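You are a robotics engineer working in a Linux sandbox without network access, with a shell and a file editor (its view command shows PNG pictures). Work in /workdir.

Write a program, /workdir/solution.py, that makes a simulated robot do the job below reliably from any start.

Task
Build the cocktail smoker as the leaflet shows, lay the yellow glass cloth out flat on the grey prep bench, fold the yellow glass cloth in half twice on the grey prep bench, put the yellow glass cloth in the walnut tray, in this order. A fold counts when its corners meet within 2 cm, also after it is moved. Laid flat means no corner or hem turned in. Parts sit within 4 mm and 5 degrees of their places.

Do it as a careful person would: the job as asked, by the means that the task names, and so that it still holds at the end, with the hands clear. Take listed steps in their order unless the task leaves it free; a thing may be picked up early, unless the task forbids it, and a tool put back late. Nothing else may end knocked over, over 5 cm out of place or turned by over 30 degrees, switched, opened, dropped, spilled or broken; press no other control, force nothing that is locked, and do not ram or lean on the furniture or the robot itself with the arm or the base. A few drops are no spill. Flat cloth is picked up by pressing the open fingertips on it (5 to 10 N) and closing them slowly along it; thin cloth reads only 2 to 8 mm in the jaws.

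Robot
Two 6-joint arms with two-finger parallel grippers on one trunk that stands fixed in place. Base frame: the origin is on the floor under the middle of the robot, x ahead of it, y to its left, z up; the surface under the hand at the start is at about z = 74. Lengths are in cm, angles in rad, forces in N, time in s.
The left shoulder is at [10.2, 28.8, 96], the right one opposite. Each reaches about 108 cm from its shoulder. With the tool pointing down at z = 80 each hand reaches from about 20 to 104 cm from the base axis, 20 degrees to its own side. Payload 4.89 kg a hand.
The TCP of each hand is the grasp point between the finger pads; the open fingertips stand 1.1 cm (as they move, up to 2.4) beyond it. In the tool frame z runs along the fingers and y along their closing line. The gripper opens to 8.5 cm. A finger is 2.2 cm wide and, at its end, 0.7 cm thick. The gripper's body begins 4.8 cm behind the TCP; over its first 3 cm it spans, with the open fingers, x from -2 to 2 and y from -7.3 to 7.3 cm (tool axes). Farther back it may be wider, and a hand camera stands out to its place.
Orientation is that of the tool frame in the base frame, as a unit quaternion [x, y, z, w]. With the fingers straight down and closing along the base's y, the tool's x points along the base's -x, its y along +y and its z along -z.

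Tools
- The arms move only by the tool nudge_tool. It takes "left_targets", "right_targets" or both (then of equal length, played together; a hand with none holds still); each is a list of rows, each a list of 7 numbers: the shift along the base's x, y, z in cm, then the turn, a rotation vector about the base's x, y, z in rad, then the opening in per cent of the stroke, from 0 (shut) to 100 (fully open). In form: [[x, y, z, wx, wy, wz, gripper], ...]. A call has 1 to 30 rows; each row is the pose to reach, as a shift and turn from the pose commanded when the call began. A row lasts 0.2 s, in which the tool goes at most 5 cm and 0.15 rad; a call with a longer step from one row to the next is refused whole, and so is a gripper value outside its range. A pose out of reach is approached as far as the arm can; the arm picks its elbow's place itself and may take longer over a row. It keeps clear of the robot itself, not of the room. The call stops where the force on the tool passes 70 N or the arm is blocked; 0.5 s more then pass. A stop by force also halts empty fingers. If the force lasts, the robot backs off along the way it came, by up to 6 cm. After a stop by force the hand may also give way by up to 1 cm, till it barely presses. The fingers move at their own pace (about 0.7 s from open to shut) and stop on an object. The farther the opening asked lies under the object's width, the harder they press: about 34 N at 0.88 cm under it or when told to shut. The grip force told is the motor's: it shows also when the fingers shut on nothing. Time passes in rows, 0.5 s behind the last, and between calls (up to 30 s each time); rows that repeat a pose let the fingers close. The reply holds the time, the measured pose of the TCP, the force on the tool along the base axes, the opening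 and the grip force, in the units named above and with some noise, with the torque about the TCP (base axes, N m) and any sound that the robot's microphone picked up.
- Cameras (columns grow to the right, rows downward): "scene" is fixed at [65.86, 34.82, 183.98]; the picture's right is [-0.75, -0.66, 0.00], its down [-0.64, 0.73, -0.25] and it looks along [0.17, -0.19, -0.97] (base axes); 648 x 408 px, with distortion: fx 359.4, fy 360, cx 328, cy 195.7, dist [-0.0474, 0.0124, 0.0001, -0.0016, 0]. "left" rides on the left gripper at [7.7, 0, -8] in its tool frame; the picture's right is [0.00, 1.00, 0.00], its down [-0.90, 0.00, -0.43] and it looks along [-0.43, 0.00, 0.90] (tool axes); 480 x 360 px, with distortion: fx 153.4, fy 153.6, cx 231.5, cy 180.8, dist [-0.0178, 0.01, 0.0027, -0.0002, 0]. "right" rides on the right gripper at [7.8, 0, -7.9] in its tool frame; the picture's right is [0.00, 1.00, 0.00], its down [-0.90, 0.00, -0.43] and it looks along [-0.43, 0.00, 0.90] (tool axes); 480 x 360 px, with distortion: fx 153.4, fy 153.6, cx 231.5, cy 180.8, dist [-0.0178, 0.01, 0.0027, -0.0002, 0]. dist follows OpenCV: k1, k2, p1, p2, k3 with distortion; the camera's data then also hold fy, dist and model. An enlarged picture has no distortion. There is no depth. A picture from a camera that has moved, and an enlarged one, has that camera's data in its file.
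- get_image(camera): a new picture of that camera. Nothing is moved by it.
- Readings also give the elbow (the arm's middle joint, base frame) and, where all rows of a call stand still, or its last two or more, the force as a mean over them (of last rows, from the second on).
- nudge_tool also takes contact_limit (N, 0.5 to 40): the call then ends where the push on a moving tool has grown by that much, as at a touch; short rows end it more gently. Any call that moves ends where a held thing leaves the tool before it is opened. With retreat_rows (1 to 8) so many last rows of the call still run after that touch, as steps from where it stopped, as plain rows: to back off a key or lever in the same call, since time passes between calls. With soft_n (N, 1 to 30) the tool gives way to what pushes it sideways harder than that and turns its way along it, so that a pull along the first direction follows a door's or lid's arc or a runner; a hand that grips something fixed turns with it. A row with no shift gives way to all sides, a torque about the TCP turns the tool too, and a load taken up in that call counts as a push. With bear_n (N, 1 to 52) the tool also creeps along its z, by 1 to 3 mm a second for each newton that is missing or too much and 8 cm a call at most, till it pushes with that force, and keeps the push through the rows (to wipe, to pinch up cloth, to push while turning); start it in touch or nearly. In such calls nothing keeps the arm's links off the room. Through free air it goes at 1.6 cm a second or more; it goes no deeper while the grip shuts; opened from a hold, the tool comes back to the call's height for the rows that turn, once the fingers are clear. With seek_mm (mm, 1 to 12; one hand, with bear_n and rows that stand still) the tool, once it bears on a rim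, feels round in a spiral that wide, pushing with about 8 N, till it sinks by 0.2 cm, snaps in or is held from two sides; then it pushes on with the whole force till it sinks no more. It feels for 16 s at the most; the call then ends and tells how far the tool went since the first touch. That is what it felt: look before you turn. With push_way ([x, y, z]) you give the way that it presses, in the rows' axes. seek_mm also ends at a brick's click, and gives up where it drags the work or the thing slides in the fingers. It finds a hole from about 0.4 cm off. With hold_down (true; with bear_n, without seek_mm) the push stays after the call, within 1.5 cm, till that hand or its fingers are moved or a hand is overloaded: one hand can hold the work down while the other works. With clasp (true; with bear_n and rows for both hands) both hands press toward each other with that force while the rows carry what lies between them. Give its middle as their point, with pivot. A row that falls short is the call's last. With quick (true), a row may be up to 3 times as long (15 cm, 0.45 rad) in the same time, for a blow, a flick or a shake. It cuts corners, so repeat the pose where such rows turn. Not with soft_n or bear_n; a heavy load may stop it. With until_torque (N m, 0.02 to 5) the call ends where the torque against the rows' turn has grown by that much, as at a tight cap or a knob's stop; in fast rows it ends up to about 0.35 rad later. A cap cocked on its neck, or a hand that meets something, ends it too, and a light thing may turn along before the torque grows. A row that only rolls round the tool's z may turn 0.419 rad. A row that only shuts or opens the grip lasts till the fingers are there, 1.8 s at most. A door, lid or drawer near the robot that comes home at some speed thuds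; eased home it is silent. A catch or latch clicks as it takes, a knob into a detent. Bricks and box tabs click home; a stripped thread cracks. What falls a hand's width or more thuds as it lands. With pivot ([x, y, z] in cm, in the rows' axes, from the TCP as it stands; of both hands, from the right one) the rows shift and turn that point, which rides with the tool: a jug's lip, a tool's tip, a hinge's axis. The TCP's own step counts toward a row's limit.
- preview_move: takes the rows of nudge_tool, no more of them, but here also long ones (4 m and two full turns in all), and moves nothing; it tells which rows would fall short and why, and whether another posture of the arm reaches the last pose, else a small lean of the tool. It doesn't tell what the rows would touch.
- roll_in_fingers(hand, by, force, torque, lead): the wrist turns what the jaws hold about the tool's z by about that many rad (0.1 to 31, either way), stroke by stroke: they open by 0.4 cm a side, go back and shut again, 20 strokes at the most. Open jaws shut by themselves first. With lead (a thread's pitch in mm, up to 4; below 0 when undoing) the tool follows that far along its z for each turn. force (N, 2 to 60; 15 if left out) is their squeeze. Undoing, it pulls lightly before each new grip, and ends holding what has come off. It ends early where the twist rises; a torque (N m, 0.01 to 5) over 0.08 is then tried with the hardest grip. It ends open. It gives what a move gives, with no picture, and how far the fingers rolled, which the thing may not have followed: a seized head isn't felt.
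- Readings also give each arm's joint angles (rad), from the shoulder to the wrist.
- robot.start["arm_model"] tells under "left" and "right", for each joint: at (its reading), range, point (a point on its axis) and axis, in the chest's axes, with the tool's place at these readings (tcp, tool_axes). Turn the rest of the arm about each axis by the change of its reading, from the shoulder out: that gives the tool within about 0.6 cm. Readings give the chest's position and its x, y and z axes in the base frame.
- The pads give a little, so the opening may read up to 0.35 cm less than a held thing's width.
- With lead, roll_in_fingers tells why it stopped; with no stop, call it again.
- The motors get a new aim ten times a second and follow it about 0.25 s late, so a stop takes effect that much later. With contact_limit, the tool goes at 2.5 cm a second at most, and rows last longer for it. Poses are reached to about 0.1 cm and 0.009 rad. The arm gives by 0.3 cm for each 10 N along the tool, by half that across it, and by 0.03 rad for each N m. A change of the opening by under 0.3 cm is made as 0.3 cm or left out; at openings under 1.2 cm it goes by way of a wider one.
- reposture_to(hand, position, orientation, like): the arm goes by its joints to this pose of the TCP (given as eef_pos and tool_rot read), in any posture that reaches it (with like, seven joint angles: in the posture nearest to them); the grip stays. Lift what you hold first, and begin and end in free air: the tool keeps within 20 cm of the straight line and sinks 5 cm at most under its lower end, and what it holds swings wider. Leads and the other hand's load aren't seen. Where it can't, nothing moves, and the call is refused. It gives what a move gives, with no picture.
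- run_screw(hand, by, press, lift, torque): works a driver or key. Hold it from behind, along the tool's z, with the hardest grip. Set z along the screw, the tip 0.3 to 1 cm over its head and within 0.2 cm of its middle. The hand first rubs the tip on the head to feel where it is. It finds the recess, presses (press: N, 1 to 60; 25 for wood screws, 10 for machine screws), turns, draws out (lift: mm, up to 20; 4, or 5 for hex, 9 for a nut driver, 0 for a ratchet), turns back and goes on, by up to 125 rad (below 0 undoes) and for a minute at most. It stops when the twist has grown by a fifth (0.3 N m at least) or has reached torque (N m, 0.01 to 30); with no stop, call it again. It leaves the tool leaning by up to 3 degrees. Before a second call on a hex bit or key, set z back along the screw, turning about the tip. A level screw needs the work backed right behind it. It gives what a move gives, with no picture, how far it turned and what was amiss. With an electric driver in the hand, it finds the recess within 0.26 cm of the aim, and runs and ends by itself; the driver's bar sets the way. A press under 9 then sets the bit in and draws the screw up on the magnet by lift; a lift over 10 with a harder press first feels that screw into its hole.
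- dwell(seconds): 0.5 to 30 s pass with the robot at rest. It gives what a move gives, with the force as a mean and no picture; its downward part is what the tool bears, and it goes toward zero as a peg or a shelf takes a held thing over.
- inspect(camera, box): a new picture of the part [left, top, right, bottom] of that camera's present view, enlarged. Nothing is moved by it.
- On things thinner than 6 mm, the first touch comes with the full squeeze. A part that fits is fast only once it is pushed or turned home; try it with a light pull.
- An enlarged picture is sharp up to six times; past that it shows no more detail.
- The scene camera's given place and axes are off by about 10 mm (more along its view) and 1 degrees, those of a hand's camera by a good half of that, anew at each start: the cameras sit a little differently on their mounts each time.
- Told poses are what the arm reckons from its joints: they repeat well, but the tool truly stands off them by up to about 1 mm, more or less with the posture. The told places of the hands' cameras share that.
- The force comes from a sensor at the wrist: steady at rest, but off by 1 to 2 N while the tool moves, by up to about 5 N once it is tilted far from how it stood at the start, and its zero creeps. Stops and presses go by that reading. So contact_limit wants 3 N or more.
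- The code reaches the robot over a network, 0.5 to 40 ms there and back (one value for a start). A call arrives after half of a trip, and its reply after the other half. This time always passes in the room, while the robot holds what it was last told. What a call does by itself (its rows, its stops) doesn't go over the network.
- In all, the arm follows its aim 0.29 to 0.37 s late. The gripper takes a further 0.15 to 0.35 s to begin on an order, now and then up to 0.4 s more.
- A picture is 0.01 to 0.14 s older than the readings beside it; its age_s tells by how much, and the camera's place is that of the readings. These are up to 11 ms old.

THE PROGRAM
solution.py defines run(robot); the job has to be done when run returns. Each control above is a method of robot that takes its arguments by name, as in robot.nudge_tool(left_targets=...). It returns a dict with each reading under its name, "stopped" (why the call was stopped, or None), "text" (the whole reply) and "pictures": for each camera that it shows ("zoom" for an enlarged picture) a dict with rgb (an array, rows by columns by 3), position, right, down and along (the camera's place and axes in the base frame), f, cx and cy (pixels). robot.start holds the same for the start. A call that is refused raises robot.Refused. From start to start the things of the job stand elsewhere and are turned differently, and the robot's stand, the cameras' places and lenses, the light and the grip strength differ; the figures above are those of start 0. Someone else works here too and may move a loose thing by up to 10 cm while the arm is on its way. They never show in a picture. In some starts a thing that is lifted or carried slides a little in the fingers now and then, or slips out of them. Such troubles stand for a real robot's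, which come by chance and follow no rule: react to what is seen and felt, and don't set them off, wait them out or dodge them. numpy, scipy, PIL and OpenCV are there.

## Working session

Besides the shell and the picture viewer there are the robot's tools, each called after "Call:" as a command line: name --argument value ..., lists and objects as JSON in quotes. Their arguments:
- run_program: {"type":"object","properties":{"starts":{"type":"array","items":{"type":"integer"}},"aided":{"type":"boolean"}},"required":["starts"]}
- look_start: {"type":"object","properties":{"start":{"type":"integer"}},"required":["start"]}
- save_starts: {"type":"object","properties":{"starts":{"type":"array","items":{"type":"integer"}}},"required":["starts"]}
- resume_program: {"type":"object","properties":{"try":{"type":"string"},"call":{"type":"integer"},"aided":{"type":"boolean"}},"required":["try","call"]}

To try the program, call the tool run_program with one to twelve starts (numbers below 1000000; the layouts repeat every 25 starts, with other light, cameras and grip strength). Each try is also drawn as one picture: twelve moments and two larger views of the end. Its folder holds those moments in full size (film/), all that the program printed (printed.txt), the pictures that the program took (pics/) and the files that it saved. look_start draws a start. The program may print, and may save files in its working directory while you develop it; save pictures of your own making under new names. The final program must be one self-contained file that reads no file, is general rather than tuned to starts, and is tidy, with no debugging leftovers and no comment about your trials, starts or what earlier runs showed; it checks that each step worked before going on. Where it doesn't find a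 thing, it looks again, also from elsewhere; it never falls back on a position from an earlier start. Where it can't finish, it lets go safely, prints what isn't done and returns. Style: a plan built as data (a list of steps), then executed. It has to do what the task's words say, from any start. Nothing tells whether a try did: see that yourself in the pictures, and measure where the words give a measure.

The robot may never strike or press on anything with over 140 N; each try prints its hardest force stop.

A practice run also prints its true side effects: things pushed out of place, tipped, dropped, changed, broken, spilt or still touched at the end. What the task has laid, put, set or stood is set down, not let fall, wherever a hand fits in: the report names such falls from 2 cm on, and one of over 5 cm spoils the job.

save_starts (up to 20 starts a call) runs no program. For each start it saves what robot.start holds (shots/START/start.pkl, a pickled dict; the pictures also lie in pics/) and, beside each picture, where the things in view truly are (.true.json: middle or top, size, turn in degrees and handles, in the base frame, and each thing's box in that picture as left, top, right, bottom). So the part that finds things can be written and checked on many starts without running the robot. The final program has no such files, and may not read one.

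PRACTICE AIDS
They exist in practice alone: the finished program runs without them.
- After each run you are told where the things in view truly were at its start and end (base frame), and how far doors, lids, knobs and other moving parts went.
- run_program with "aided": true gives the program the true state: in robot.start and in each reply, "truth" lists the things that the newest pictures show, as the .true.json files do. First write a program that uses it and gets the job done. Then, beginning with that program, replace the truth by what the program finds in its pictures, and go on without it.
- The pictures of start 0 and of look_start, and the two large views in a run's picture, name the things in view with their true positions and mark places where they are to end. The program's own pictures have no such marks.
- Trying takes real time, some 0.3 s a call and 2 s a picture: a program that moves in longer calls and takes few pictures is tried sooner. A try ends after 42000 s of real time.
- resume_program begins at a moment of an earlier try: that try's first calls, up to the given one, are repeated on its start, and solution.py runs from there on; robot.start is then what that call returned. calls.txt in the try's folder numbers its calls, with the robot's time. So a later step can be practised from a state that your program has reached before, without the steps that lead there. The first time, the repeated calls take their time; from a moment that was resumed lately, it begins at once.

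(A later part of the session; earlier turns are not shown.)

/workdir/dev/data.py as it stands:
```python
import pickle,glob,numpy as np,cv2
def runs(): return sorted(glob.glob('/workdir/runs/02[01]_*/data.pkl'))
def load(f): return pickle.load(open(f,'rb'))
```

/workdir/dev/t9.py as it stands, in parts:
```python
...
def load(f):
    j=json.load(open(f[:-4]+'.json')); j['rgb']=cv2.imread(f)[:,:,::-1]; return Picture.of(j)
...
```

```bash
cd /workdir; cat src/f_view.py src/g_cloth.py
```

```text
# ---------------------------------------------------------------- seeing the cloth and the tray

CLOTH = vec(40.0, 27.5)
TRAY = vec(31.0, 25.0, 2.6)
QUADRANTS = np.array([(1, 1), (-1, 1), (-1, -1), (1, -1)])


@dataclass(frozen=True)
class Box:
    """A rectangle on the bench; its long side, size[0], runs along its bearing."""
    middle: np.ndarray
    bearing: float
    size: np.ndarray

    @property
    def axes(self):
        return np.array([heading(self.bearing), heading(self.bearing + np.pi / 2)])

    @property
    def corners(self):
        return self.middle + QUADRANTS * self.size[:2] / 2 @ self.axes


@dataclass(frozen=True)
class Corner:
    """A corner of an outline, the bearing into the cloth there, and how unlike a hemmed corner it is."""
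    point: np.ndarray
    inward: float
    flaw: float


@dataclass(frozen=True)
class Outline:
    """The cloth's outline from above, as evenly spaced points in anticlockwise order."""
    rim: np.ndarray
    SPACING = 0.1

    @staticmethod
    def through(points):
        points = ndimage.gaussian_filter1d(points, 1.0, axis=0, mode="wrap")
        points = np.vstack([points, points[:1]])
        run = np.concatenate([[0], np.cumsum(norm(np.diff(points, axis=0)))])
        steps = np.arange(0, run[-1], Outline.SPACING)
        outline = Outline(np.column_stack([np.interp(steps, run, values) for values in points.T]))
        return outline if outline.area > 0 else Outline(outline.rim[::-1])

    @cached_property
    def area(self):
        return np.cross(self.rim, np.roll(self.rim, -1, 0))[:, 2].sum() / 2

    @cached_property
    def box(self):
        """The smallest rectangle round the outline."""
        (x, y), size, degrees = cv2.minAreaRect(self.rim[:, :2].astype(np.float32))
        angle = np.radians(degrees + 90 * (size[0] < size[1]))
        return Box(vec(x, y, BENCH), wrap(angle, np.pi), vec(max(size), min(size)))

    @cached_property
    def tips(self):
        """The outline's points that reach farthest into the corners of its box."""
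        return self.rim[(self.rim @ (QUADRANTS @ self.box.axes).T).argmax(0)]

    @cached_property
    def corners(self):
        """Places where two straight edges meet at about a right angle, the most telling first."""
        near, middle, far = ([np.roll(self.rim, sign * int(run / self.SPACING), 0) for sign in (1, -1)]
                             for run in (0.6, 2.0, 3.8))
        sides = [unit(b - a) for a, b in zip(near, far)]
        angle = np.arctan2(np.cross(sides[1], sides[0])[:, 2], (sides[0] * sides[1]).sum(1))
        crooked = sum(norm(np.cross(side, point - start))
                      for side, start, between in zip(sides, near, middle) for point in (self.rim, between))
        flaws = np.abs(angle - np.pi / 2) + 1.2 * crooked
        best = np.flatnonzero((flaws == ndimage.minimum_filter1d(flaws, 40, mode="wrap")) & (flaws < 1.6))
        return sorted((Corner(self.rim[i], bearing(sides[0][i] + sides[1][i]), flaws[i]) for i in best),
                      key=lambda corner: corner.flaw)


class TopView:
    """A picture redrawn as a map of one level over the bench."""
    CELL = 0.15
    X, Y = np.arange(48, 112, CELL), np.arange(-70, 70, CELL)

    def __init__(self, picture, z=BENCH + 0.2):
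        self.grid = np.dstack([*np.meshgrid(self.X, self.Y, indexing="ij"), np.full((len(self.X), len(self.Y)), z)])
        self.seen = picture.shows(self.grid)
        self.light, self.red, self.yellow = np.moveaxis(sample(picture.shades, picture.pixels(self.grid)), 2, 0)
        self.cloth = (self.yellow - self.red > 0.28) & self.seen

    def outline(self):
        """The outline of the largest yellow patch, if there is one of some size."""
        contours = cv2.findContours(self.cloth.astype(np.uint8), cv2.RETR_EXTERNAL, cv2.CHAIN_APPROX_NONE)[0]
        columns, rows = max(contours, key=cv2.contourArea, default=np.zeros((1, 1, 2), int))[:, 0].T
        outline = Outline.through(at_height(self.grid[0, 0], BENCH) + self.CELL * np.column_stack([rows, columns, 0 * rows]))
        return outline if len(rows) > 200 and outline.area > 60 else None

    def free_strip(self, y):
        """The bench's near edge, and the span of y round that one in which nothing but the cloth lies."""
        red, yellow = (shade - np.median(shade[self.seen & ~self.cloth]) for shade in (self.red, self.yellow))
        wooden = (red > 0.07) & (yellow < 2.5 * red) & self.seen
        taken = ndimage.binary_opening(wooden & ~ndimage.binary_dilation(self.cloth, iterations=12), iterations=2)
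        band = np.abs(self.Y - y) < 12
        floor = taken[:, band].sum(1) > 0.5 * self.seen[:, band].sum(1)
        edge = self.X[floor & (self.X < 70)].max(initial=55)
        blocked = self.Y[taken[(self.X > edge + 3) & (self.X < edge + CLOTH[0] + 3)].sum(0) > 6]
        return edge, blocked[blocked < y].max(initial=y - 25), blocked[blocked > y].min(initial=y + 25)

    def tray(self, edge):
        """The tray's box, if a walnut patch of its size shows beyond the bench's near edge."""
        step = 2
        walnut = (self.red > 0.15) & (self.red < 0.75) & (self.yellow > 0.25 * self.red) & (self.yellow < self.red + 0.1)
        walnut = (walnut & self.seen & (self.X > edge + 0.5)[:, None])[::step, ::step].astype(np.float32)
        offsets = np.dstack([*np.mgrid[-80:81, -80:81], np.zeros((161, 161))]) * step * self.CELL
        fits = []
        for angle in np.radians(np.arange(-90, 90, 3)):
            outside = (np.abs(offsets @ Box(0, angle, TRAY).axes.T) - TRAY[:2] / 2).max(2)
            on, off = outside < 0, (outside > 0) & (outside < 2)
            response = cv2.filter2D(walnut, -1, on / on.sum() - off / off.sum(), borderType=cv2.BORDER_CONSTANT)
            fits.append((response.max(), angle, self.grid[::step, ::step].reshape(-1, 3)[response.argmax()]))
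        likeness, angle, middle = max(fits, key=lambda entry: entry[0])
        return Box(at_height(middle, BENCH), angle, TRAY) if likeness > 0.55 else None


# ---------------------------------------------------------------- handling the cloth

TIP = finger_length(0.5)
SIDE = {LEFT: 1, RIGHT: -1}
PARKED = {LEFT: Aim(vec(62, 42, 104)), RIGHT: Aim(vec(58, -36, 104))}


def touching(hand, tip, yaw, lean=(0.0, 0.0, 0.0)):
    """The aim that has the shut fingertips at tip."""
    aim = Aim(tip, yaw, lean)
    return within_reach(hand, aim.moved(-TIP * aim.axes[:, 2]), TIP, spare=1.2)


def reaches(hand, tip, yaw=0.0, most_lean=0.75):
    try:
        return norm(touching(hand, tip, yaw).lean) <= most_lean
    except Trouble:
        return False


@dataclass(frozen=True)
class Bar:
    """The line between the fingertips of both hands, with its bearing from the right hand to the left.
    Each hand is twisted against that bearing; roll leans both about the line, splay leans their wrists apart."""
    middle: np.ndarray
    bearing: float
    length: float
    twist: dict
    roll: float = 0.0
    splay: float = 0.0

    def tip(self, hand):
        return self.middle + SIDE[hand] * self.length / 2 * heading(self.bearing)

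    @property
    def aims(self):
        return {hand: touching(hand, self.tip(hand), self.bearing + self.twist[hand],
                               self.roll * heading(self.bearing) + SIDE[hand] * self.splay * heading(self.bearing + np.pi / 2))
                for hand in HANDS}

    def moved(self, shift):
        return replace(self, middle=self.middle + shift)

    def drawn_in(self):
        """The bar, brought as much nearer to the robot as the hands need."""
        for shift in np.arange(0, 20, 0.5):
            bar = self.moved(vec(-shift, 0, 0))
            if all(reaches(hand, bar.tip(hand)) for hand in HANDS):
                break
        return bar

    def toward(self, other, steps):
        """The bars on the way to another."""
        mix = lambda a, b, share: (1 - share) * a + share * b
        return [Bar(*(mix(getattr(self, k), getattr(other, k), share) for k in ("middle", "bearing", "length")),
                    {hand: mix(self.twist[hand], other.twist[hand], share) for hand in HANDS},
                    mix(self.roll, other.roll, share), mix(self.splay, other.splay, share))
                for share in np.arange(1, steps + 1) / steps]


@dataclass(frozen=True)
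class Fold:
    """A fold of a piece of that size: both hands pinch its middle line, with that opening and so far inside
    its edges, lift it till both halves hang, turn it to a bearing and lay it down with that roll."""
    size: tuple
    opening: float
    insets: dict
    twist: dict
    bearing: float
    roll: float
    bias: float = 0.0
    force: float = 7.0
    tension: float = 0.2


class Cloth:
    """Lays the cloth flat, folds it and puts it away."""

    def __init__(self, arms):
        self.arms = arms
        self.place = None
        self.outline = None

    # Seeing

    def park(self, hand):
        self.arms.travel(hand, PARKED[hand])

    def view_from(self, hand, x, y):
        """What the hand's camera sees from high above a place."""
        self.arms.travel(hand, within_reach(hand, Aim(vec(x, y, BENCH + 30))))
        return TopView(self.arms.zoom(hand, (70, 0, 400, 250)).mounted(self.arms.mount[hand]))

    def choose_place(self, slate):
        """Finds where there is room for the flat cloth, between the tray and the smoker."""
        self.park(RIGHT)
        y = self.look().box.middle[1]
        edge, low, high = TopView(self.arms.overview(LEFT)).free_strip(y)
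        high = min(high, slate[1] - SLATE_RADIUS) if slate[1] > y else high
        spare = max(0, (high - low - CLOTH[1]) / 2 - 3.5)
        self.edge = edge
        self.place = Box(vec(edge + CLOTH[0] / 2 + 2.5, np.clip(10, *((low + high) / 2 + spare * vec(-1, 1))), BENCH), 0, CLOTH)
        trace("place", edge, low, high, self.place.middle)

    def look(self):
        """The cloth's outline, seen from above where it was last and else from elsewhere."""
        last = self.outline.box.middle[1] if self.outline else 8
        for y in (np.clip(last, 2, 30), 25, 45):
            outline = self.view_from(LEFT, self.place.middle[0] - 3 if self.place else 78, y).outline()
            if outline:
                self.outline = outline
                show(outline)
                return outline
        raise Trouble("the cloth wasn't found")

    # Gripping

    def hover(self, aims, opening):
        """Brings the hands, one after the other, over places on the bench."""
        for hand, aim in aims.items():
            self.arms.grip[hand] = opening
            self.arms.travel(hand, within_reach(hand, aim.moved(6 * UP), TIP, spare=0.3))

    def pinch(self, aims, opening, force=7.0):
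        """Presses the open fingertips on the cloth and shuts them along it; tells whether all hands hold it."""
        arms = self.arms
        self.hover(aims, opening)
        arms.follow([{hand: aim.moved((height + 1.1 * np.sin(norm(aim.lean))) * UP) for hand, aim in aims.items()}
                     for height in (1.5, 0.2)], pace=2.5)
        openings = [opening, *np.arange(opening, 1.2, -1.1), 1.2, 0]
        arms.press({hand: [arms.aim[hand]] * len(openings) for hand in aims}, force, openings)
        trace("pinched", [arms.opening[hand] for hand in aims])
        return self.holds(*aims)

    def holds(self, *hands):
        return all(self.arms.opening[hand] > 0.1 for hand in hands)

    def let_go(self, *hands, opening=2.5):
        arms = self.arms
        arms.jaws(opening, *hands)
        arms.follow([{hand: within_reach(hand, arms.aim[hand].moved(-3 * arms.aim[hand].axes[:, 2] + height * UP), TIP, 0.3)
                      for hand in hands} for height in (1, 8)], pace=2)
        for hand in sorted(hands, reverse=True):
            arms.move(hand, within_reach(hand, arms.aim[hand].raised_to(CLEAR_HEIGHT), TIP, 0.3))

    def carry(self, bars, pace=2.0, **options):
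        return self.arms.follow([bar.aims for bar in bars], pace=pace, **options)

    def lay(self, bar, hang, roll=0.0):
        """Lays down what hangs so far from a bar: the bar ends on the bench where it is given,
        coming from its right, so that the cloth trails behind it."""
        ahead = heading(bar.bearing + np.pi / 2)
        way = [replace(bar, roll=roll * share).moved(-behind * hang * ahead + (height * hang + 0.8) * UP).drawn_in()
               for behind, height, share in ((1.2, 1.15, 1), (1.15, 0.95, 1), (0.95, 0.78, 1), (0.6, 0.5, 1), (0.25, 0.2, 1), (0, 0, 1))]
        return way

    # Laying flat

    def take_corner(self, hand, corner):
        """Pinches a corner along its diagonal; gives the hand's twist against that diagonal, or None."""
        yaw = wrap(corner.inward + np.pi / 2, np.pi)
        aim = touching(hand, at_height(corner.point + 2.2 * heading(corner.inward), BENCH), yaw)
        return wrap(yaw - corner.inward) if self.pinch({hand: aim}, 3.9) else None

    def graspable(self, hand, corners):
        return [c for c in corners if reaches(hand, c.point + 2.2 * heading(c.inward), most_lean=0.05)]

    def spread(self):
        """Takes two corners, stretches the edge between them and lays the cloth down from it."""
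        arms, y = self.arms, self.outline.box.middle[1]
        corners = self.graspable(RIGHT, self.outline.corners)
        self.park(LEFT)
        first = self.take_corner(RIGHT, corners[0])
        if first is None:
            return self.let_go(RIGHT)
        x = self.edge + 15
        arms.move(RIGHT, arms.aim[RIGHT].moved(8 * UP), Aim(vec(x, y - 13, BENCH + 33)),
                  within_reach(RIGHT, Aim(vec(x + 7, y - 24, BENCH + 18), 0, vec(0.3, 0, 0))), pace=3)
        held = arms.aim[RIGHT].tcp
        self.outline = self.view_from(LEFT, x + 3, y + 8).outline()
        show(self.outline)
        corners = [c for c in self.graspable(LEFT, self.outline.corners) if c.point[1] > held[1] + 13]
        second = self.take_corner(LEFT, min(corners, key=lambda c: c.flaw + 0.02 * (c.point[0] - self.edge)))
        if second is None:
            self.let_go(LEFT)
            arms.move(RIGHT, touching(RIGHT, self.place.middle + 2 * UP, 0))
            return self.let_go(RIGHT)
        arms.move(LEFT, arms.aim[LEFT].moved(8 * UP))
        bar = Bar(vec(x, y, BENCH + 30), np.pi / 2, 20, {LEFT: -np.pi / 2, RIGHT: -np.pi / 2}, splay=0.3)
        self.carry([bar], pace=3)
        self.carry([replace(bar, length=46)], pace=0.35, contact_limit=3.5)
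        tips = [arms.aim[hand].point(TIP * UP) for hand in HANDS]
        bar = replace(bar, length=norm(tips[0] - tips[1]) - 1.5)
        trace("stretched", bar.length, arms.force[LEFT], arms.force[RIGHT], first, second)
        self.carry([bar], rest=3)
        trace("eased", arms.force[LEFT], arms.force[RIGHT])
        hang = CLOTH[1] - 2.5
        twist = {RIGHT: wrap(first - np.pi / 4), LEFT: wrap(second - 3 * np.pi / 4)}
        trace("twist", twist)
        twist = {hand: wrap(t, np.pi) * TWIST for hand, t in twist.items()}
        end = Bar(self.place.middle + vec(0, CLOTH[1] / 2 - 1.5, 0), 0, bar.length, twist)
        way = self.lay(end, hang)
        self.carry(bar.toward(way[0], 10), pace=2.5)
        self.carry(way[1:], pace=1.5)
        trace("laid")
        self.let_go(*HANDS, opening=3.5)

    def slide(self, point, shift):
        """Drags the cloth by a shut fingertip."""
        arms = self.arms
        ends = [at_height(point, BENCH), at_height(point + shift, BENCH)]
        hand = min(HANDS, key=lambda hand: max(norm(end - ARM_BASE[hand]) for end in ends))
        self.park(LEFT if hand == RIGHT else RIGHT)
        aims = [touching(hand, end, 0) for end in ends]
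        lean = max((aim.lean for aim in aims), key=norm)
        aim = touching(hand, ends[0], 0, lean)
        self.hover({hand: aim}, 0)
        arms.move(hand, aim.moved(1.5 * UP))
        arms.feel(hand, aim.moved(-UP), 0.5, 3)
        way = [arms.aim[hand].moved(share * shift) for share in np.linspace(0, 1, 3 + int(norm(shift) / 0.8))]
        arms.press({hand: way}, 3, [0] * len(way))
        arms.move(hand, within_reach(hand, arms.aim[hand].moved(6 * UP), TIP, 0.3))
        self.park(RIGHT)

    def lay_flat(self):
        for _ in range(10):
            self.park(RIGHT)
            outline = self.look()
            if outline.area < 0.7 * CLOTH.prod():
                self.spread()
                continue
            box = outline.box
            middle = np.clip(box.middle, self.place.middle - vec(1, 2, 0), self.place.middle + vec(2, 2, 0))
            goal = Box(middle, np.clip(box.bearing, -0.04, 0.04), CLOTH)
            outward = unit(QUADRANTS @ goal.axes)
            lacks = ((goal.corners - outline.tips) * outward).sum(1)
            trace("lacks", lacks)
            if lacks.max() < 1.0 and outline.area > 0.975 * CLOTH.prod():
                return
            i = lacks.argmax()
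            self.slide(outline.tips[i] - 1.6 * outward[i], level(goal.corners[i] - outline.tips[i]) + 0.8 * outward[i])
        raise Trouble("the cloth doesn't lie flat")

    # Folding

    def fold(self, fold):
        arms, tips = self.arms, self.outline.tips
        ends = [(tips[0] + tips[1]) / 2, (tips[2] + tips[3]) / 2]
        left, right = sorted(ends, key=lambda end: -end[1])
        across = unit(level(left - right))
        left, right = left - fold.insets[LEFT] * across, right + fold.insets[RIGHT] * across
        bar = Bar(at_height((left + right) / 2, BENCH), bearing(across), norm(left - right), fold.twist)
        bar = bar.moved(-fold.bias * heading(bar.bearing + np.pi / 2))
        if not self.pinch(bar.aims, fold.opening, fold.force):
            return self.let_go(*HANDS)
        hang = (fold.size[0] - fold.opening) / 2
        bar = replace(bar, length=bar.length + fold.tension)
        lifted = bar.moved((hang + 5) * UP)
        self.carry([bar.moved(3 * UP), lifted])
        trace("lifted")
        middle = self.place.middle
        middle = vec(self.edge + 17, middle[1] + 6, BENCH) if fold.bearing == 0 else vec(self.edge + 9, middle[1] - 3, BENCH)
        way = self.lay(replace(bar, middle=middle, bearing=fold.bearing), hang, -fold.roll)
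        way[0] = way[0].moved((lifted.middle[2] - way[0].middle[2]) * UP)
        self.carry(lifted.toward(way[0], 8))
        trace("turned")
        self.carry(way[1:], pace=1.5)
        trace("laid")
        self.let_go(*HANDS, opening=2.0)
        self.park(RIGHT)
        self.look()
```

```bash
cd /workdir; cat dev/dbg.py dev/r1.py dev/r2.py dev/b.sh dev/tv.py dev/t10.py dev/t9.py
```

```text
import time, traceback, pickle
np.set_printoptions(precision=2, suppress=True, linewidth=170)
class Spy:
    def __init__(s, robot):
        s.robot=robot; s.start=robot.start; s.Refused=robot.Refused; s.truth={}; s.t0=time.time(); s.time=0; s.n=0; s.last=None; s.see(robot.start)
        s.log=open('log.txt','w')
    def see(s,r):
        for x in r.get('truth') or []: s.truth[x['name']]=x
        s.time=r.get('time',s.time); s.last=r
        return r
    def __getattr__(s,name):
        def f(**kw):
            r=s.see(getattr(s.robot,name)(**kw))
            if name not in('get_image','inspect','preview_move'): s.n+=1
            if r.get('stopped') and 'as much as was asked' not in r['stopped']: log('   STOP',r['stopped'][:150])
            if 'sound' in r or 'thud' in r.get('text',''): log('   SOUND',[l for l in r['text'].split('\n') if 'sound' in l or 'thud' in l])
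            return r
        return f
SPY=None
def log(*a): print(f"[{SPY.time:4.0f} #{SPY.n}]",*a,file=SPY.log,flush=True)
TRUE={'glass':'small rocks glass','oak top':'oak smoker top','burner cup':'steel burner cup','lid':'dark smoker lid',"slate's ring":'serving slate'}
def note(tag,part,pose,*more):
    x=SPY.truth.get(TRUE[part.name]); m=pose.at(part.height/2)
    t=f" err {m-np.array(x['centre'])} tilt {x['tilt']}" if x and tag!='lowered' else ''
    log(f"{tag:8s}{part.name:12s} {m} t{np.degrees(pose.tilt):.0f} s{pose.support:.2f}{t}",*[np.round(v,2) for v in more])
FITS=(Fitting(GLASS,RING,0,5.72,5.0,1.2),Fitting(TOP,GLASS,6.7,4.2,3.2,0.95),Fitting(CUP,TOP,2.6,3.15,2.15,0.85),Fitting(LID,CUP,1.6,4.47,1.2,0.8))
def stack_errors():
    t=SPY.truth; b=np.array(t['serving slate']['centre'])
    return ' '.join(f"{np.array(t[TRUE[f.part.name]]['centre'])-b}/{t[TRUE[f.part.name]]['tilt']}" for f in FITS)
import os
START=int(os.getcwd().split('start')[-1]); NPIC=[0]
def corners_true():
    c=SPY.truth['yellow glass cloth']; return np.array(c['own_corners']),c['lies_open']
def gaps():
    C,_=corners_true(); return [round(float(norm(C[i]-C[j])),1) for i,j in ((0,1),(2,3),(0,3),(1,2),(0,2),(1,3))]
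def trace(tag,*a):
    if tag in('pinched','lifted','turned','laid','eased','packet'):
        SPY.get_image(camera='scene'); C,o=corners_true(); a=(*a,C.tolist(),o)
    log(tag,*[np.round(x,2) if isinstance(x,(float,np.ndarray)) else x for x in a])
def show(o):
    C,op=corners_true()
    if o is None: return log('no outline')
    log(f'look area {o.area:.0f} box {o.box.middle[:2]} {o.box.bearing:.2f} {o.box.size}',[(c.point[:2].round(1).tolist(),round(float(c.flaw),2)) for c in o.corners[:5]],'TRUE',C.tolist(),op,gaps())

def run(robot):
    global SPY
    robot=SPY=Spy(robot)
    arms=Arms(robot); smoker=Smoker(arms)
    arms.travel(RIGHT,Aim(vec(58,-32,104)))
    try:
        smoker.survey(); log('mount',arms.mount[LEFT],'real',time.time()-SPY.t0)
        for f in FITS: smoker.add(f)
    except Trouble as e: print('TROUBLE',e)
    arms.travel(LEFT,Aim(vec(62,32,104)))
    robot.get_image(camera='scene')
    print('sim',SPY.time,'real',round(time.time()-SPY.t0),stack_errors())

TWIST=1
def run(robot):
    global SPY
    robot=SPY=Spy(robot)
    arms=Arms(robot); smoker=Smoker(arms); cloth=Cloth(arms)
    try:
        arms.travel(RIGHT,PARKED[RIGHT])
        robot.get_image(camera='scene'); slate=vec(*SPY.truth['serving slate']['centre'])
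        smoker.true_camera(Pose(at_height(slate,75.4),UP))
        cloth.choose_place(slate)
        cloth.lay_flat(); log('FLAT')
        cloth.fold(Fold((40,27.5),4.7,{LEFT:1.4,RIGHT:1.4},{LEFT:0,RIGHT:0},0,0)); log('FOLD1',gaps()); a=gaps()[:2]
        cloth.fold(Fold((27.5,20),5.3,{LEFT:1.8,RIGHT:2.2},{LEFT:-np.pi,RIGHT:0},np.pi/2,0.75)); log('FOLD2',gaps())
        print(a,gaps())
    except Exception as e: print('TROUBLE',repr(e)); log(traceback.format_exc())
    print('sim',SPY.time,'real',round(time.time()-SPY.t0))
#!/bin/bash
cat /workdir/src/[a-x]*.py /workdir/dev/dbg.py "$@" > /workdir/solution.py; python3 -m py_compile /workdir/solution.py
exec(open('/workdir/dev/t9.py').read().split("if __name__")[0])
def top(f,half=26,scale=1.0,mount=None):
    p=load(f); v=TopView(p); o=v.outline()
    c=o.box.middle if o else vec(80,0,74); k=9*scale; n=int(2*half*k)
    g=np.dstack([*np.meshgrid(c[0]+half-np.arange(n)/k,c[1]+half-np.arange(n)/k,indexing='ij'),np.full((n,n),74.2)])
    im=np.ascontiguousarray(sample(p.rgb,p.pixels(g))[:,:,::-1])
    uv=lambda P:(int((c[1]+half-P[1])*k),int((c[0]+half-P[0])*k))
    if o:
        for P in o.rim[::2]: cv2.circle(im,uv(P),0,(0,0,255),-1)
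        for q in o.corners[:5]:
            cv2.line(im,uv(q.point),uv(q.point+3*heading(q.inward)),(255,0,0),1); cv2.putText(im,f'{q.flaw:.2f}',uv(q.point),0,0.45,(255,255,255),1)
    return im
def looks(run):
    out=[]
    for f in sorted(glob.glob(f'/workdir/runs/{run}/pics/*_zoom.json')):
        j=json.load(open(f))
        if 200<j['f']<240 and j['position'][2]>105: out.append(f[:-5]+'.png')
    return out
if __name__=='__main__':
    fs=[]
    for a in sys.argv[2:]:
        r,*idx=a.split(':'); L=looks(r); fs+=[L[int(i)] for i in idx[0].split(',')] if idx else L
    mont([top(f) for f in fs],int(sys.argv[1]),'/workdir/view/a.png',labels=[f.split('/')[-3][4:]+' '+f.split('/')[-1][:3] for f in fs])
exec(open('/workdir/dev/tv.py').read().split("if __name__=='__main__':\n    fs")[0])
import re,ast
def dataset(runs):
    D=[]
    for r in runs:
        L=looks(r); T=[ast.literal_eval(re.search(r'TRUE (\[\[.*?\]\])',l).group(1)) for l in open(f'/workdir/runs/{r}/log.txt') if ' look area' in l]
        D+=list(zip(L,map(np.array,T)))
    return D
if __name__=='__main__':
    D=dataset(['027_start0','027_start19','027_start9']); print(len(D))
    p=load(D[1][0]); S=p.shades
    ims=[]
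    for k in (1,3,20,21):
        p=load(D[k][0]); S=p.shades
        ims+=[p.rgb[:,:,::-1],cv2.applyColorMap(((S[...,2])*300+20).clip(0,255).astype(np.uint8),cv2.COLORMAP_TURBO),cv2.applyColorMap(((S[...,2]-1.3*S[...,1])*300+60).clip(0,255).astype(np.uint8),cv2.COLORMAP_TURBO)]
    mont(ims[:9],3,'/workdir/view/a.png',1.1)
exec(open('/workdir/dev/v.py').read())
import json
def load(f):
    j=json.load(open(f[:-4]+'.json')); j['rgb']=cv2.imread(f)[:,:,::-1]; return Picture.of(j)
if __name__=='__main__':
  from lay import things
  ims=[]
  for s in range(0,25):
    p=load(f'/workdir/shots/{s}/pics/000_right.png'); T=things(s)
    v=TopView(p); o=v.outline(); t=TopView(p,76).tray(57.3+5*(s==9)); tt=T['cloth tray']
    print(s,p.eye,'tray',(t.middle[:2]-tt['top'][:2],round(np.degrees(t.bearing)-tt['yaw']-90)) if t else None, o and round(o.area), o and [(c.point[:2].round(1).tolist(),round(c.flaw,2)) for c in o.corners][:3], np.round(v.free_strip(T['yellow glass cloth']['centre'][1]),1))
```

```bash
cd /workdir; cat src/e_smoker.py; cat dev/v.py dev/mont.py dev/lay.py; cat shots/0/pics/000_scene.true.json | python3 -c "import json,sys; d=json.load(sys.stdin); [print(x) for x in (d if isinstance(d,list) else d.get('things',d))]" | cut -c1-700
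```

```text
# ---------------------------------------------------------------- building the smoker

@dataclass(frozen=True)
class Fitting:
    """How a part goes onto its base: its foot's height over the base's foot when seated, the width
    and height at which the jaws hold it, and how far the fingertips pass that place."""
    part: Part
    base: Part
    seat: float
    width: float
    grip_height: float
    depth: float


SLATE_RADIUS, SLATE_THICKNESS = 8.5, 1.4
OVERVIEWS = (Aim(vec(82, 34, 105)), Aim(vec(84, 54, 105)), Aim(vec(82, 22, 104), 1.2), Aim(vec(82, 56, 104), -1.2))
RING_VIEWS = ((24, 0, 0.1, -0.2, 0), (20, -1.5, 0.35, 0.05, 0.25), (20, 1.5, 0.35, 0.05, -0.25),
              (20, 0, 0.7, 0.17, 0), (30, 0, 0, 0, 0))


def hand_shape(opening):
    """The hand as balls (x, y, z, radius) in the tool frame."""
    half, tip = opening / 2, finger_length(opening)
    finger = [(x, half + 0.35, z, 0.4) for x in (-0.8, 0, 0.8) for z in (tip - 0.4, tip - 1.6)]
    finger += [(0, half + 1.0, -2, 1.3), (0, half + 1.6, -4.2, 1.6), (0, 5.3, -6.5, 2.2), (0, 1.8, -6.8, 2.2)]
    body = [(0, 0, -11, 4.5), (0, 0, -17, 5), (4.5, 0, -9.5, 2.5), (7.7, 0, -9, 2.8)]
    return np.array(finger + [(x, -y, z, r) for x, y, z, r in finger] + body)


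def distance_to_cylinder(points, pose, radius, height):
    z = (points - pose.foot) @ pose.axis
    r = norm(points - pose.foot - z[:, None] * pose.axis)
    return np.hypot((r - radius).clip(0), (np.abs(z - height / 2) - height / 2).clip(0))


class Smoker:
    """Stacks the smoker's parts on the slate with the left hand."""

    def __init__(self, arms):
        self.arms = arms
        self.poses = {}

    # Seeing

    def overviews(self, aims):
        pictures = []
        for aim in aims:
            self.arms.travel(LEFT, aim)
            pictures.append(self.arms.overview(LEFT))
        return pictures

    def survey(self):
        """Finds the slate, trues the camera's mount on its ring and notes where the other parts are."""
        for aims in (OVERVIEWS[:2], OVERVIEWS[2:], OVERVIEWS[:2]):
            pictures = self.overviews(aims)
            if any(self.true_camera(ring) for ring in search(RING, pictures)[:2]):
                pictures = [picture.mounted(self.arms.mount[LEFT]) for picture in pictures]
                for part in (GLASS, TOP, CUP, LID):
                    for pose in search(part, pictures)[:1]:
                        self.poses[part] = pose
                return
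        raise Trouble("the slate wasn't found")

    def true_camera(self, ring):
        pictures, rings = [], []
        point = at_height(ring.foot, BENCH + SLATE_THICKNESS + RING.height)
        for view in RING_VIEWS:
            self.arms.travel(LEFT, self.arms.viewpoint(LEFT, point, *view), BENCH + 13)
            pictures.append(self.arms.close_up(LEFT, point, 6))
            rings += search(RING, pictures[-1:])[:1]
            if len(rings) < len(pictures) or rings[-1].support < RING.proof:
                return False
        error, ring, disagreement = mount_error(pictures, rings)
        if disagreement < 0.12:
            self.arms.mount[LEFT], self.poses[RING] = error, ring
        return disagreement < 0.12

    def floor_under(self, pose):
        """The height below which a part with this pose is hidden by the parts that it sits in."""
        return max([0] + [other.at(part.height)[2] - 0.3 for part, other in self.poses.items()
                          if norm(level(other.foot - pose.foot)) < 1.5 and other.foot[2] < pose.foot[2] - 1])

    def examine(self, part, guess):
        """The part's pose from two close views of where it is thought to be, or None if it isn't there."""
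        middle = guess.at(part.height / 2)
        pictures = []
        for side in (0.7, -0.7) if self.arms.aim[LEFT].yaw > 0 else (-0.7, 0.7):
            aim = self.arms.viewpoint(LEFT, middle, 23 + part.height / 2, side, 0.35, 0.05)
            self.arms.travel(LEFT, within_reach(LEFT, aim.raised_to(self.clear_height())), self.clear_height())
            pictures.append(self.arms.close_up(LEFT, middle, part.radius + part.height / 4 + 1.5))
        axes = [guess.axis] + (attitudes(part) if part is not RING else [])
        floor = self.floor_under(guess)
        pose = best_fit(part, pictures, [Pose(middle - axis * part.height / 2, axis) for axis in axes], floor)
        if pose.tilt < 0.07:
            upright = Pose(pose.at(part.height / 2) - UP * part.height / 2, UP)
            pose = fit(part, pictures, upright, FINE[1:], False, floor)
        note("examine", part, pose)
        return pose if pose.support > part.proof else None

    def locate(self, part):
        """Looks where the part was last, then over the whole bench, then over it from elsewhere."""
        for aims in ((), OVERVIEWS[:2], OVERVIEWS[2:], OVERVIEWS[:2]):
            guesses = search(part, self.overviews(aims))[:3] if aims else [self.poses[part]] if part in self.poses else []
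            for guess in guesses:
                pose = self.examine(part, guess)
                if pose:
                    self.poses[part] = pose
                    return pose
            self.poses.pop(part, None)
        raise Trouble(f"the {part.name} wasn't found")

    def stays(self, part):
        """Whether one more picture from where the hand stands shows the part where it was."""
        known = self.poses[part]
        picture = self.arms.close_up(LEFT, known.at(part.height / 2), part.radius + part.height / 4 + 1)
        seen = fit(part, [picture], known, (0.2, *FINE), False, self.floor_under(known))
        note("stays", part, seen)
        return seen.support > 0.75 * part.proof and norm(level(seen.foot - known.foot)) < 0.25

    # Planning

    def clear_height(self):
        """The TCP's height at which the hand, with what it holds, passes over all the parts."""
        tops = [max(pose.at(part.height)[2], BENCH + 8.5) for part, pose in self.poses.items()]
        return max(tops + [BENCH + 8.5]) + (4.5 if self.arms.opening[LEFT] > 8 else 9)

    def clearance(self, aim, opening, part):
        """The gap between the hand and the other parts, the bench, and whatever stands behind the parts."""
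        shape = hand_shape(opening)
        points = aim.point(shape[:, :3])
        gaps = [distance_to_cylinder(points, pose, other.radius, other.height)
                for other, pose in self.poses.items() if other is not part]
        slate = Pose(self.poses[RING].at(-SLATE_THICKNESS), UP)
        gaps += [distance_to_cylinder(points, slate, SLATE_RADIUS, SLATE_THICKNESS) + 0.8,
                 points[:, 2] - BENCH + 0.8, max(100, self.poses[part].foot[0] + 7) - points[:, 0]]
        return (np.array(gaps) - shape[:, 3]).min()

    def plan_grasp(self, fitting, pose):
        """The aim that holds the part across its axis, as nearly along it as reach and neighbours allow."""
        opening = min(STROKE, fitting.width + 2)
        across = unit(np.cross(pose.axis, heading(bearing(pose.axis) + 1e-3) if pose.tilt < 0.5 else UP))
        choices = []
        for spin in np.arange(24) * np.pi / 12:
            closing = turn(spin * pose.axis) @ across
            for skew in np.arange(-10, 11) * 0.14:
                fingers = turn(skew * closing) @ -pose.axis
                tcp = pose.at(fitting.grip_height) + (fitting.depth - finger_length(fitting.width)) * fingers
                aim = Aim.of(tcp, np.column_stack([np.cross(closing, fingers), closing, fingers]))
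                if abs(aim.yaw) > 2.4 or norm(aim.lean) > 0.7 or abs(closing[2]) > 0.15:
                    continue
                if min(spare_reach(LEFT, aim), spare_reach(LEFT, aim.moved(-5 * fingers))) < 0.5:
                    continue
                gap = self.clearance(aim, opening, fitting.part)
                cost = 3 * abs(skew) + 1.5 * norm(aim.lean) + 8 * norm(aim.lean) ** 3 + 0.3 * abs(aim.yaw)
                if gap > 0:
                    choices.append((cost + 4 * abs(closing[2]) + 2 * max(0, 1.5 - gap) ** 2, aim))
        if not choices:
            raise Trouble(f"the {fitting.part.name} lies where the hand can't take it")
        return min(choices, key=lambda choice: choice[0])[1], opening

    def seat_of(self, fitting):
        return self.poses[fitting.base].at(fitting.seat)

    def plan_placing(self, fitting, held):
        """The aim that seats the part upright; held is its pose in the tool frame."""
        now = self.arms.aim[LEFT]
        upright = turn(swing(now.axes @ held.axis, UP)) @ now.axes
        choices = []
        for spin in np.arange(-12, 12) * np.pi / 12:
            axes = turn(spin * UP) @ upright
            aim = Aim.of(self.seat_of(fitting) - axes @ held.foot, axes)
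            if abs(aim.yaw) < 2.6 and spare_reach(LEFT, aim.moved(5 * UP)) > 2:
                choices.append((0.2 * abs(aim.yaw - now.yaw) + 0.25 * abs(aim.yaw) - 3 * axes[0, 2], aim))
        if not choices:
            raise Trouble(f"the {fitting.part.name} can't be turned upright over its place")
        return min(choices, key=lambda choice: choice[0])[1]

    # Handling

    def holds(self, fitting):
        return abs(self.arms.opening[LEFT] - fitting.width) < 0.45

    def let_go(self, opening):
        """Opens the jaws and draws the fingers back from between the parts."""
        arms = self.arms
        arms.jaws(opening, LEFT)
        away = unit(UP - arms.aim[LEFT].axes[:, 2])
        arms.move(LEFT, within_reach(LEFT, arms.aim[LEFT].moved(6 * away), spare=0.2), pace=2)
        arms.jaws(STROKE, LEFT)

    def pick(self, fitting, pose):
        """Takes the part; gives its pose in the tool frame, or None if it wasn't got."""
        arms, part = self.arms, fitting.part
        aim, opening = self.plan_grasp(fitting, pose)
        back = -aim.axes[:, 2]
        arms.travel(LEFT, aim.moved(5 * back), self.clear_height())
        arms.jaws(opening, LEFT)
        if self.stays(part) and arms.feel(LEFT, aim, 0.5) < 0.8 and self.stays(part):
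            if norm(aim.tcp - arms.aim[LEFT].tcp) > 0.25:
                arms.move(LEFT, arms.aim[LEFT].moved(0.3 * back))
            arms.jaws(0, LEFT)
            note("grip", part, pose)
            if self.holds(fitting):
                aim = arms.aim[LEFT]
                foot, axis = (pose.foot - aim.tcp) @ aim.axes, pose.axis @ aim.axes
                return Pose(foot * [1, 0, 1], unit(axis * [1, 0, 1]))
        self.let_go(opening)
        return None

    def place(self, fitting, held):
        """Carries the part to its base and lowers it till it bears there. Ends early if it slips out."""
        arms, part, base = self.arms, fitting.part, fitting.base
        mouth = base.height - fitting.seat
        others = [pose.at(other.height)[2] for other, pose in self.poses.items() if other is not part]
        height = max(others) + 2 + norm(held.foot)
        arms.move(LEFT, arms.aim[LEFT].moved(1.5 * UP), pace=0.8, rest=0)
        for attempt in range(4):
            aim = self.plan_placing(fitting, held)
            if self.holds(fitting):
                arms.travel(LEFT, aim.moved((mouth + 2.5) * UP + 7 * heading(aim.yaw)), height, pace=3)
            if not self.holds(fitting):
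                return
            if norm(aim.lean) < 0.5 and not self.stays(base):
                self.locate(base)
                continue
            note("hold", part, Pose(arms.aim[LEFT].point(held.foot), arms.aim[LEFT].axes @ held.axis))
            arms.move(LEFT, aim.moved((mouth + 2.5) * UP), aim.moved((mouth + 1.2) * UP), pace=2, rest=2)
            if not self.holds(fitting):
                return
            arms.move(LEFT, aim.moved((mouth + 0.8) * UP), rest=2)
            short = arms.feel(LEFT, aim.moved(-0.4 * UP), 0.2) - 0.4
            note("lowered", part, held, short)
            if short < 0.6 * mouth or attempt == 3:
                break
            arms.move(LEFT, aim.moved((mouth + 2.5) * UP), pace=1)
        self.poses[part] = Pose(self.seat_of(fitting), UP)
        self.let_go(fitting.width + 1.6)

    def is_seated(self, fitting, pose):
        offset = pose.foot - self.seat_of(fitting)
        return norm(offset[:2]) < 0.35 and abs(offset[2]) < 0.3 and pose.tilt < 0.07

    def add(self, fitting):
        """Puts a part on its base, and again till it is seen to sit there."""
        for _ in range(7):
            pose = self.locate(fitting.part)
            if self.is_seated(fitting, pose):
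                return
            held = self.pick(fitting, pose)
            if held:
                self.place(fitting, held)
                self.arms.jaws(STROKE, LEFT)
        raise Trouble(f"the {fitting.part.name} doesn't sit on the {fitting.base.name}")

import sys,glob; sys.path.insert(0,'/workdir/dev')
for _f in sorted(glob.glob('/workdir/src/*.py')): exec(compile(open(_f).read(),_f,'exec'))
from data import *; from mont import mont
import time
np.set_printoptions(precision=2,suppress=True,linewidth=170)
NAMES={'small rocks glass':GLASS,'oak smoker top':TOP,'steel burner cup':CUP,'dark smoker lid':LID}
def draw(part,pose,pic,edges=False):
    im=pic.rgb[:,:,::-1].copy()
    if edges: im[norm(pic.edges)>0.3]=(255,255,0)
    P,Dr=outline(part,pose,pic.eye)
    for u in pic.pixels(P): cv2.circle(im,(int(round(u[0]*8)),int(round(u[1]*8))),10,(0,0,255),-1,cv2.LINE_AA,3)
    return im
import sys, cv2, numpy as np
def mont(ims, cols, out, scale=1.0, labels=None):
    ims=[cv2.imread(i) if isinstance(i,str) else i for i in ims]
    ims=[cv2.resize(i,None,fx=scale,fy=scale,interpolation=cv2.INTER_AREA if scale<1 else cv2.INTER_CUBIC) for i in ims]
    h=max(i.shape[0] for i in ims); w=max(i.shape[1] for i in ims)
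    rows=(len(ims)+cols-1)//cols
    M=np.zeros((rows*h,cols*w,3),np.uint8)
    for k,i in enumerate(ims):
        if i.ndim==2: i=cv2.cvtColor(i,cv2.COLOR_GRAY2BGR)
        r,c=divmod(k,cols); M[r*h:r*h+i.shape[0],c*w:c*w+i.shape[1]]=i
        if labels: cv2.putText(M,str(labels[k]),(c*w+4,r*h+16),0,0.55,(0,255,0),2)
    cv2.imwrite(out,M)
if __name__=='__main__':
    out=sys.argv[1]; cols=int(sys.argv[2]); sc=float(sys.argv[3]); fs=sys.argv[4:]
    mont(fs,cols,out,sc,[f.split('/')[-1][:-4] for f in fs])
import json,numpy as np
def things(i):
    T={}
    for c in ['scene','left','right']:
        for x in json.load(open(f'/workdir/shots/{i}/pics/000_{c}.true.json'))['things']: T[x['name']]=x
    return T
def poly(c,sx,sy,yaw):
    a=np.radians(yaw); R=np.array([[np.cos(a),-np.sin(a)],[np.sin(a),np.cos(a)]])
    return np.array([[sx,sy],[-sx,sy],[-sx,-sy],[sx,-sy]])/2@R.T+np.array(c[:2])
if __name__=='__main__':
  for i in range(25):
    T=things(i); t=T['cloth tray']; s=T['serving slate']
    tp=poly(t['top'],25,31,t['yaw']); sp=poly(s['centre'],12,12,s['yaw'])
    k=tp[:,1].argmax(); m=sp[:,1].argmin()
    print(i,'tray top',tp[k].round(1),'x',tp[:,0].min().round(1),tp[:,0].max().round(1),'slate low',sp[m].round(1),'gap',(sp[m,1]-tp[k,1]).round(1),'stack',s['centre'][1], 'edge',T['grey prep bench']['top'][0]-39.5)
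{'name': 'serving slate', 'centre': [67.6, 31.7, 75.1], 'size': [12.0, 12.0, 2.2], 'yaw': -116.0, 'tilt': 0, 'foot_top_z': [74.0, 76.2], 'box': [305, 255, 357, 308]}
{'name': 'small rocks glass', 'centre': [90.2, 48.8, 77.8], 'size': [5.8, 5.7, 7.5], 'yaw': -44.0, 'tilt': 0, 'foot_top_z': [74.0, 81.5], 'box': [221, 262, 247, 282]}
{'name': 'oak smoker top', 'centre': [93.7, 28.8, 77.0], 'size': [7.2, 7.2, 4.2], 'yaw': -179.0, 'tilt': 0, 'foot_top_z': [74.9, 79.1], 'box': [262, 204, 285, 228]}
{'name': 'steel burner cup', 'centre': [84.3, 37.9, 76.2], 'size': [3.2, 3.2, 2.7], 'yaw': -179.0, 'tilt': 0, 'foot_top_z': [74.9, 77.6], 'box': [269, 253, 280, 264]}
{'name': 'dark smoker lid', 'centre': [83.4, 31.5, 75.9], 'size': [4.5, 4.5, 2.0], 'yaw': 87.0, 'tilt': 0, 'foot_top_z': [74.9, 76.9], 'box': [285, 237, 300, 252]}
{'name': 'yellow glass cloth', 'centre': [81.9, -1.3, 76.0], 'corners': [[84.1, -10.0, 74.1], [95.0, 2.1, 74.1], [82.0, 10.9, 74.1], [70.1, -5.6, 74.4]], 'top_z': 80.5, 'own_corners': [[84.1, -10.0, 74.1], [72.7, -2.2, 74.4], [70.1, -5.6, 74.4], [95.0, 2.1, 74.1]], 'lies_open': 0.34, 'box': [327, 145, 402, 208]}
{'name': 'grey prep bench', 'top': [96.8, 2.3, 74.0], 'size': [184.0, 79.0], 'yaw': -90.0}
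{'name': 'cloth tray', 'top': [75.5, -36.6, 74.6], 'size': [23.8, 29.8], 'yaw': -86.0}
{'name': 'walnut tray', 'centre': [75.5, -36.6, 75.3], 'size': [25.0, 31.0, 2.6], 'yaw': -86.0, 'tilt': 0, 'foot_top_z': [74.0, 76.6], 'box': [389, 59, 481, 163]}
{'name': 'smoker board', 'centre': [89.4, 33.5, 74.4], 'size': [19.0, 18.0, 0.9], 'yaw': -89.0, 'tilt': 0, 'foot_top_z': [74.0, 74.9], 'box': [233, 197, 316, 281]}
```

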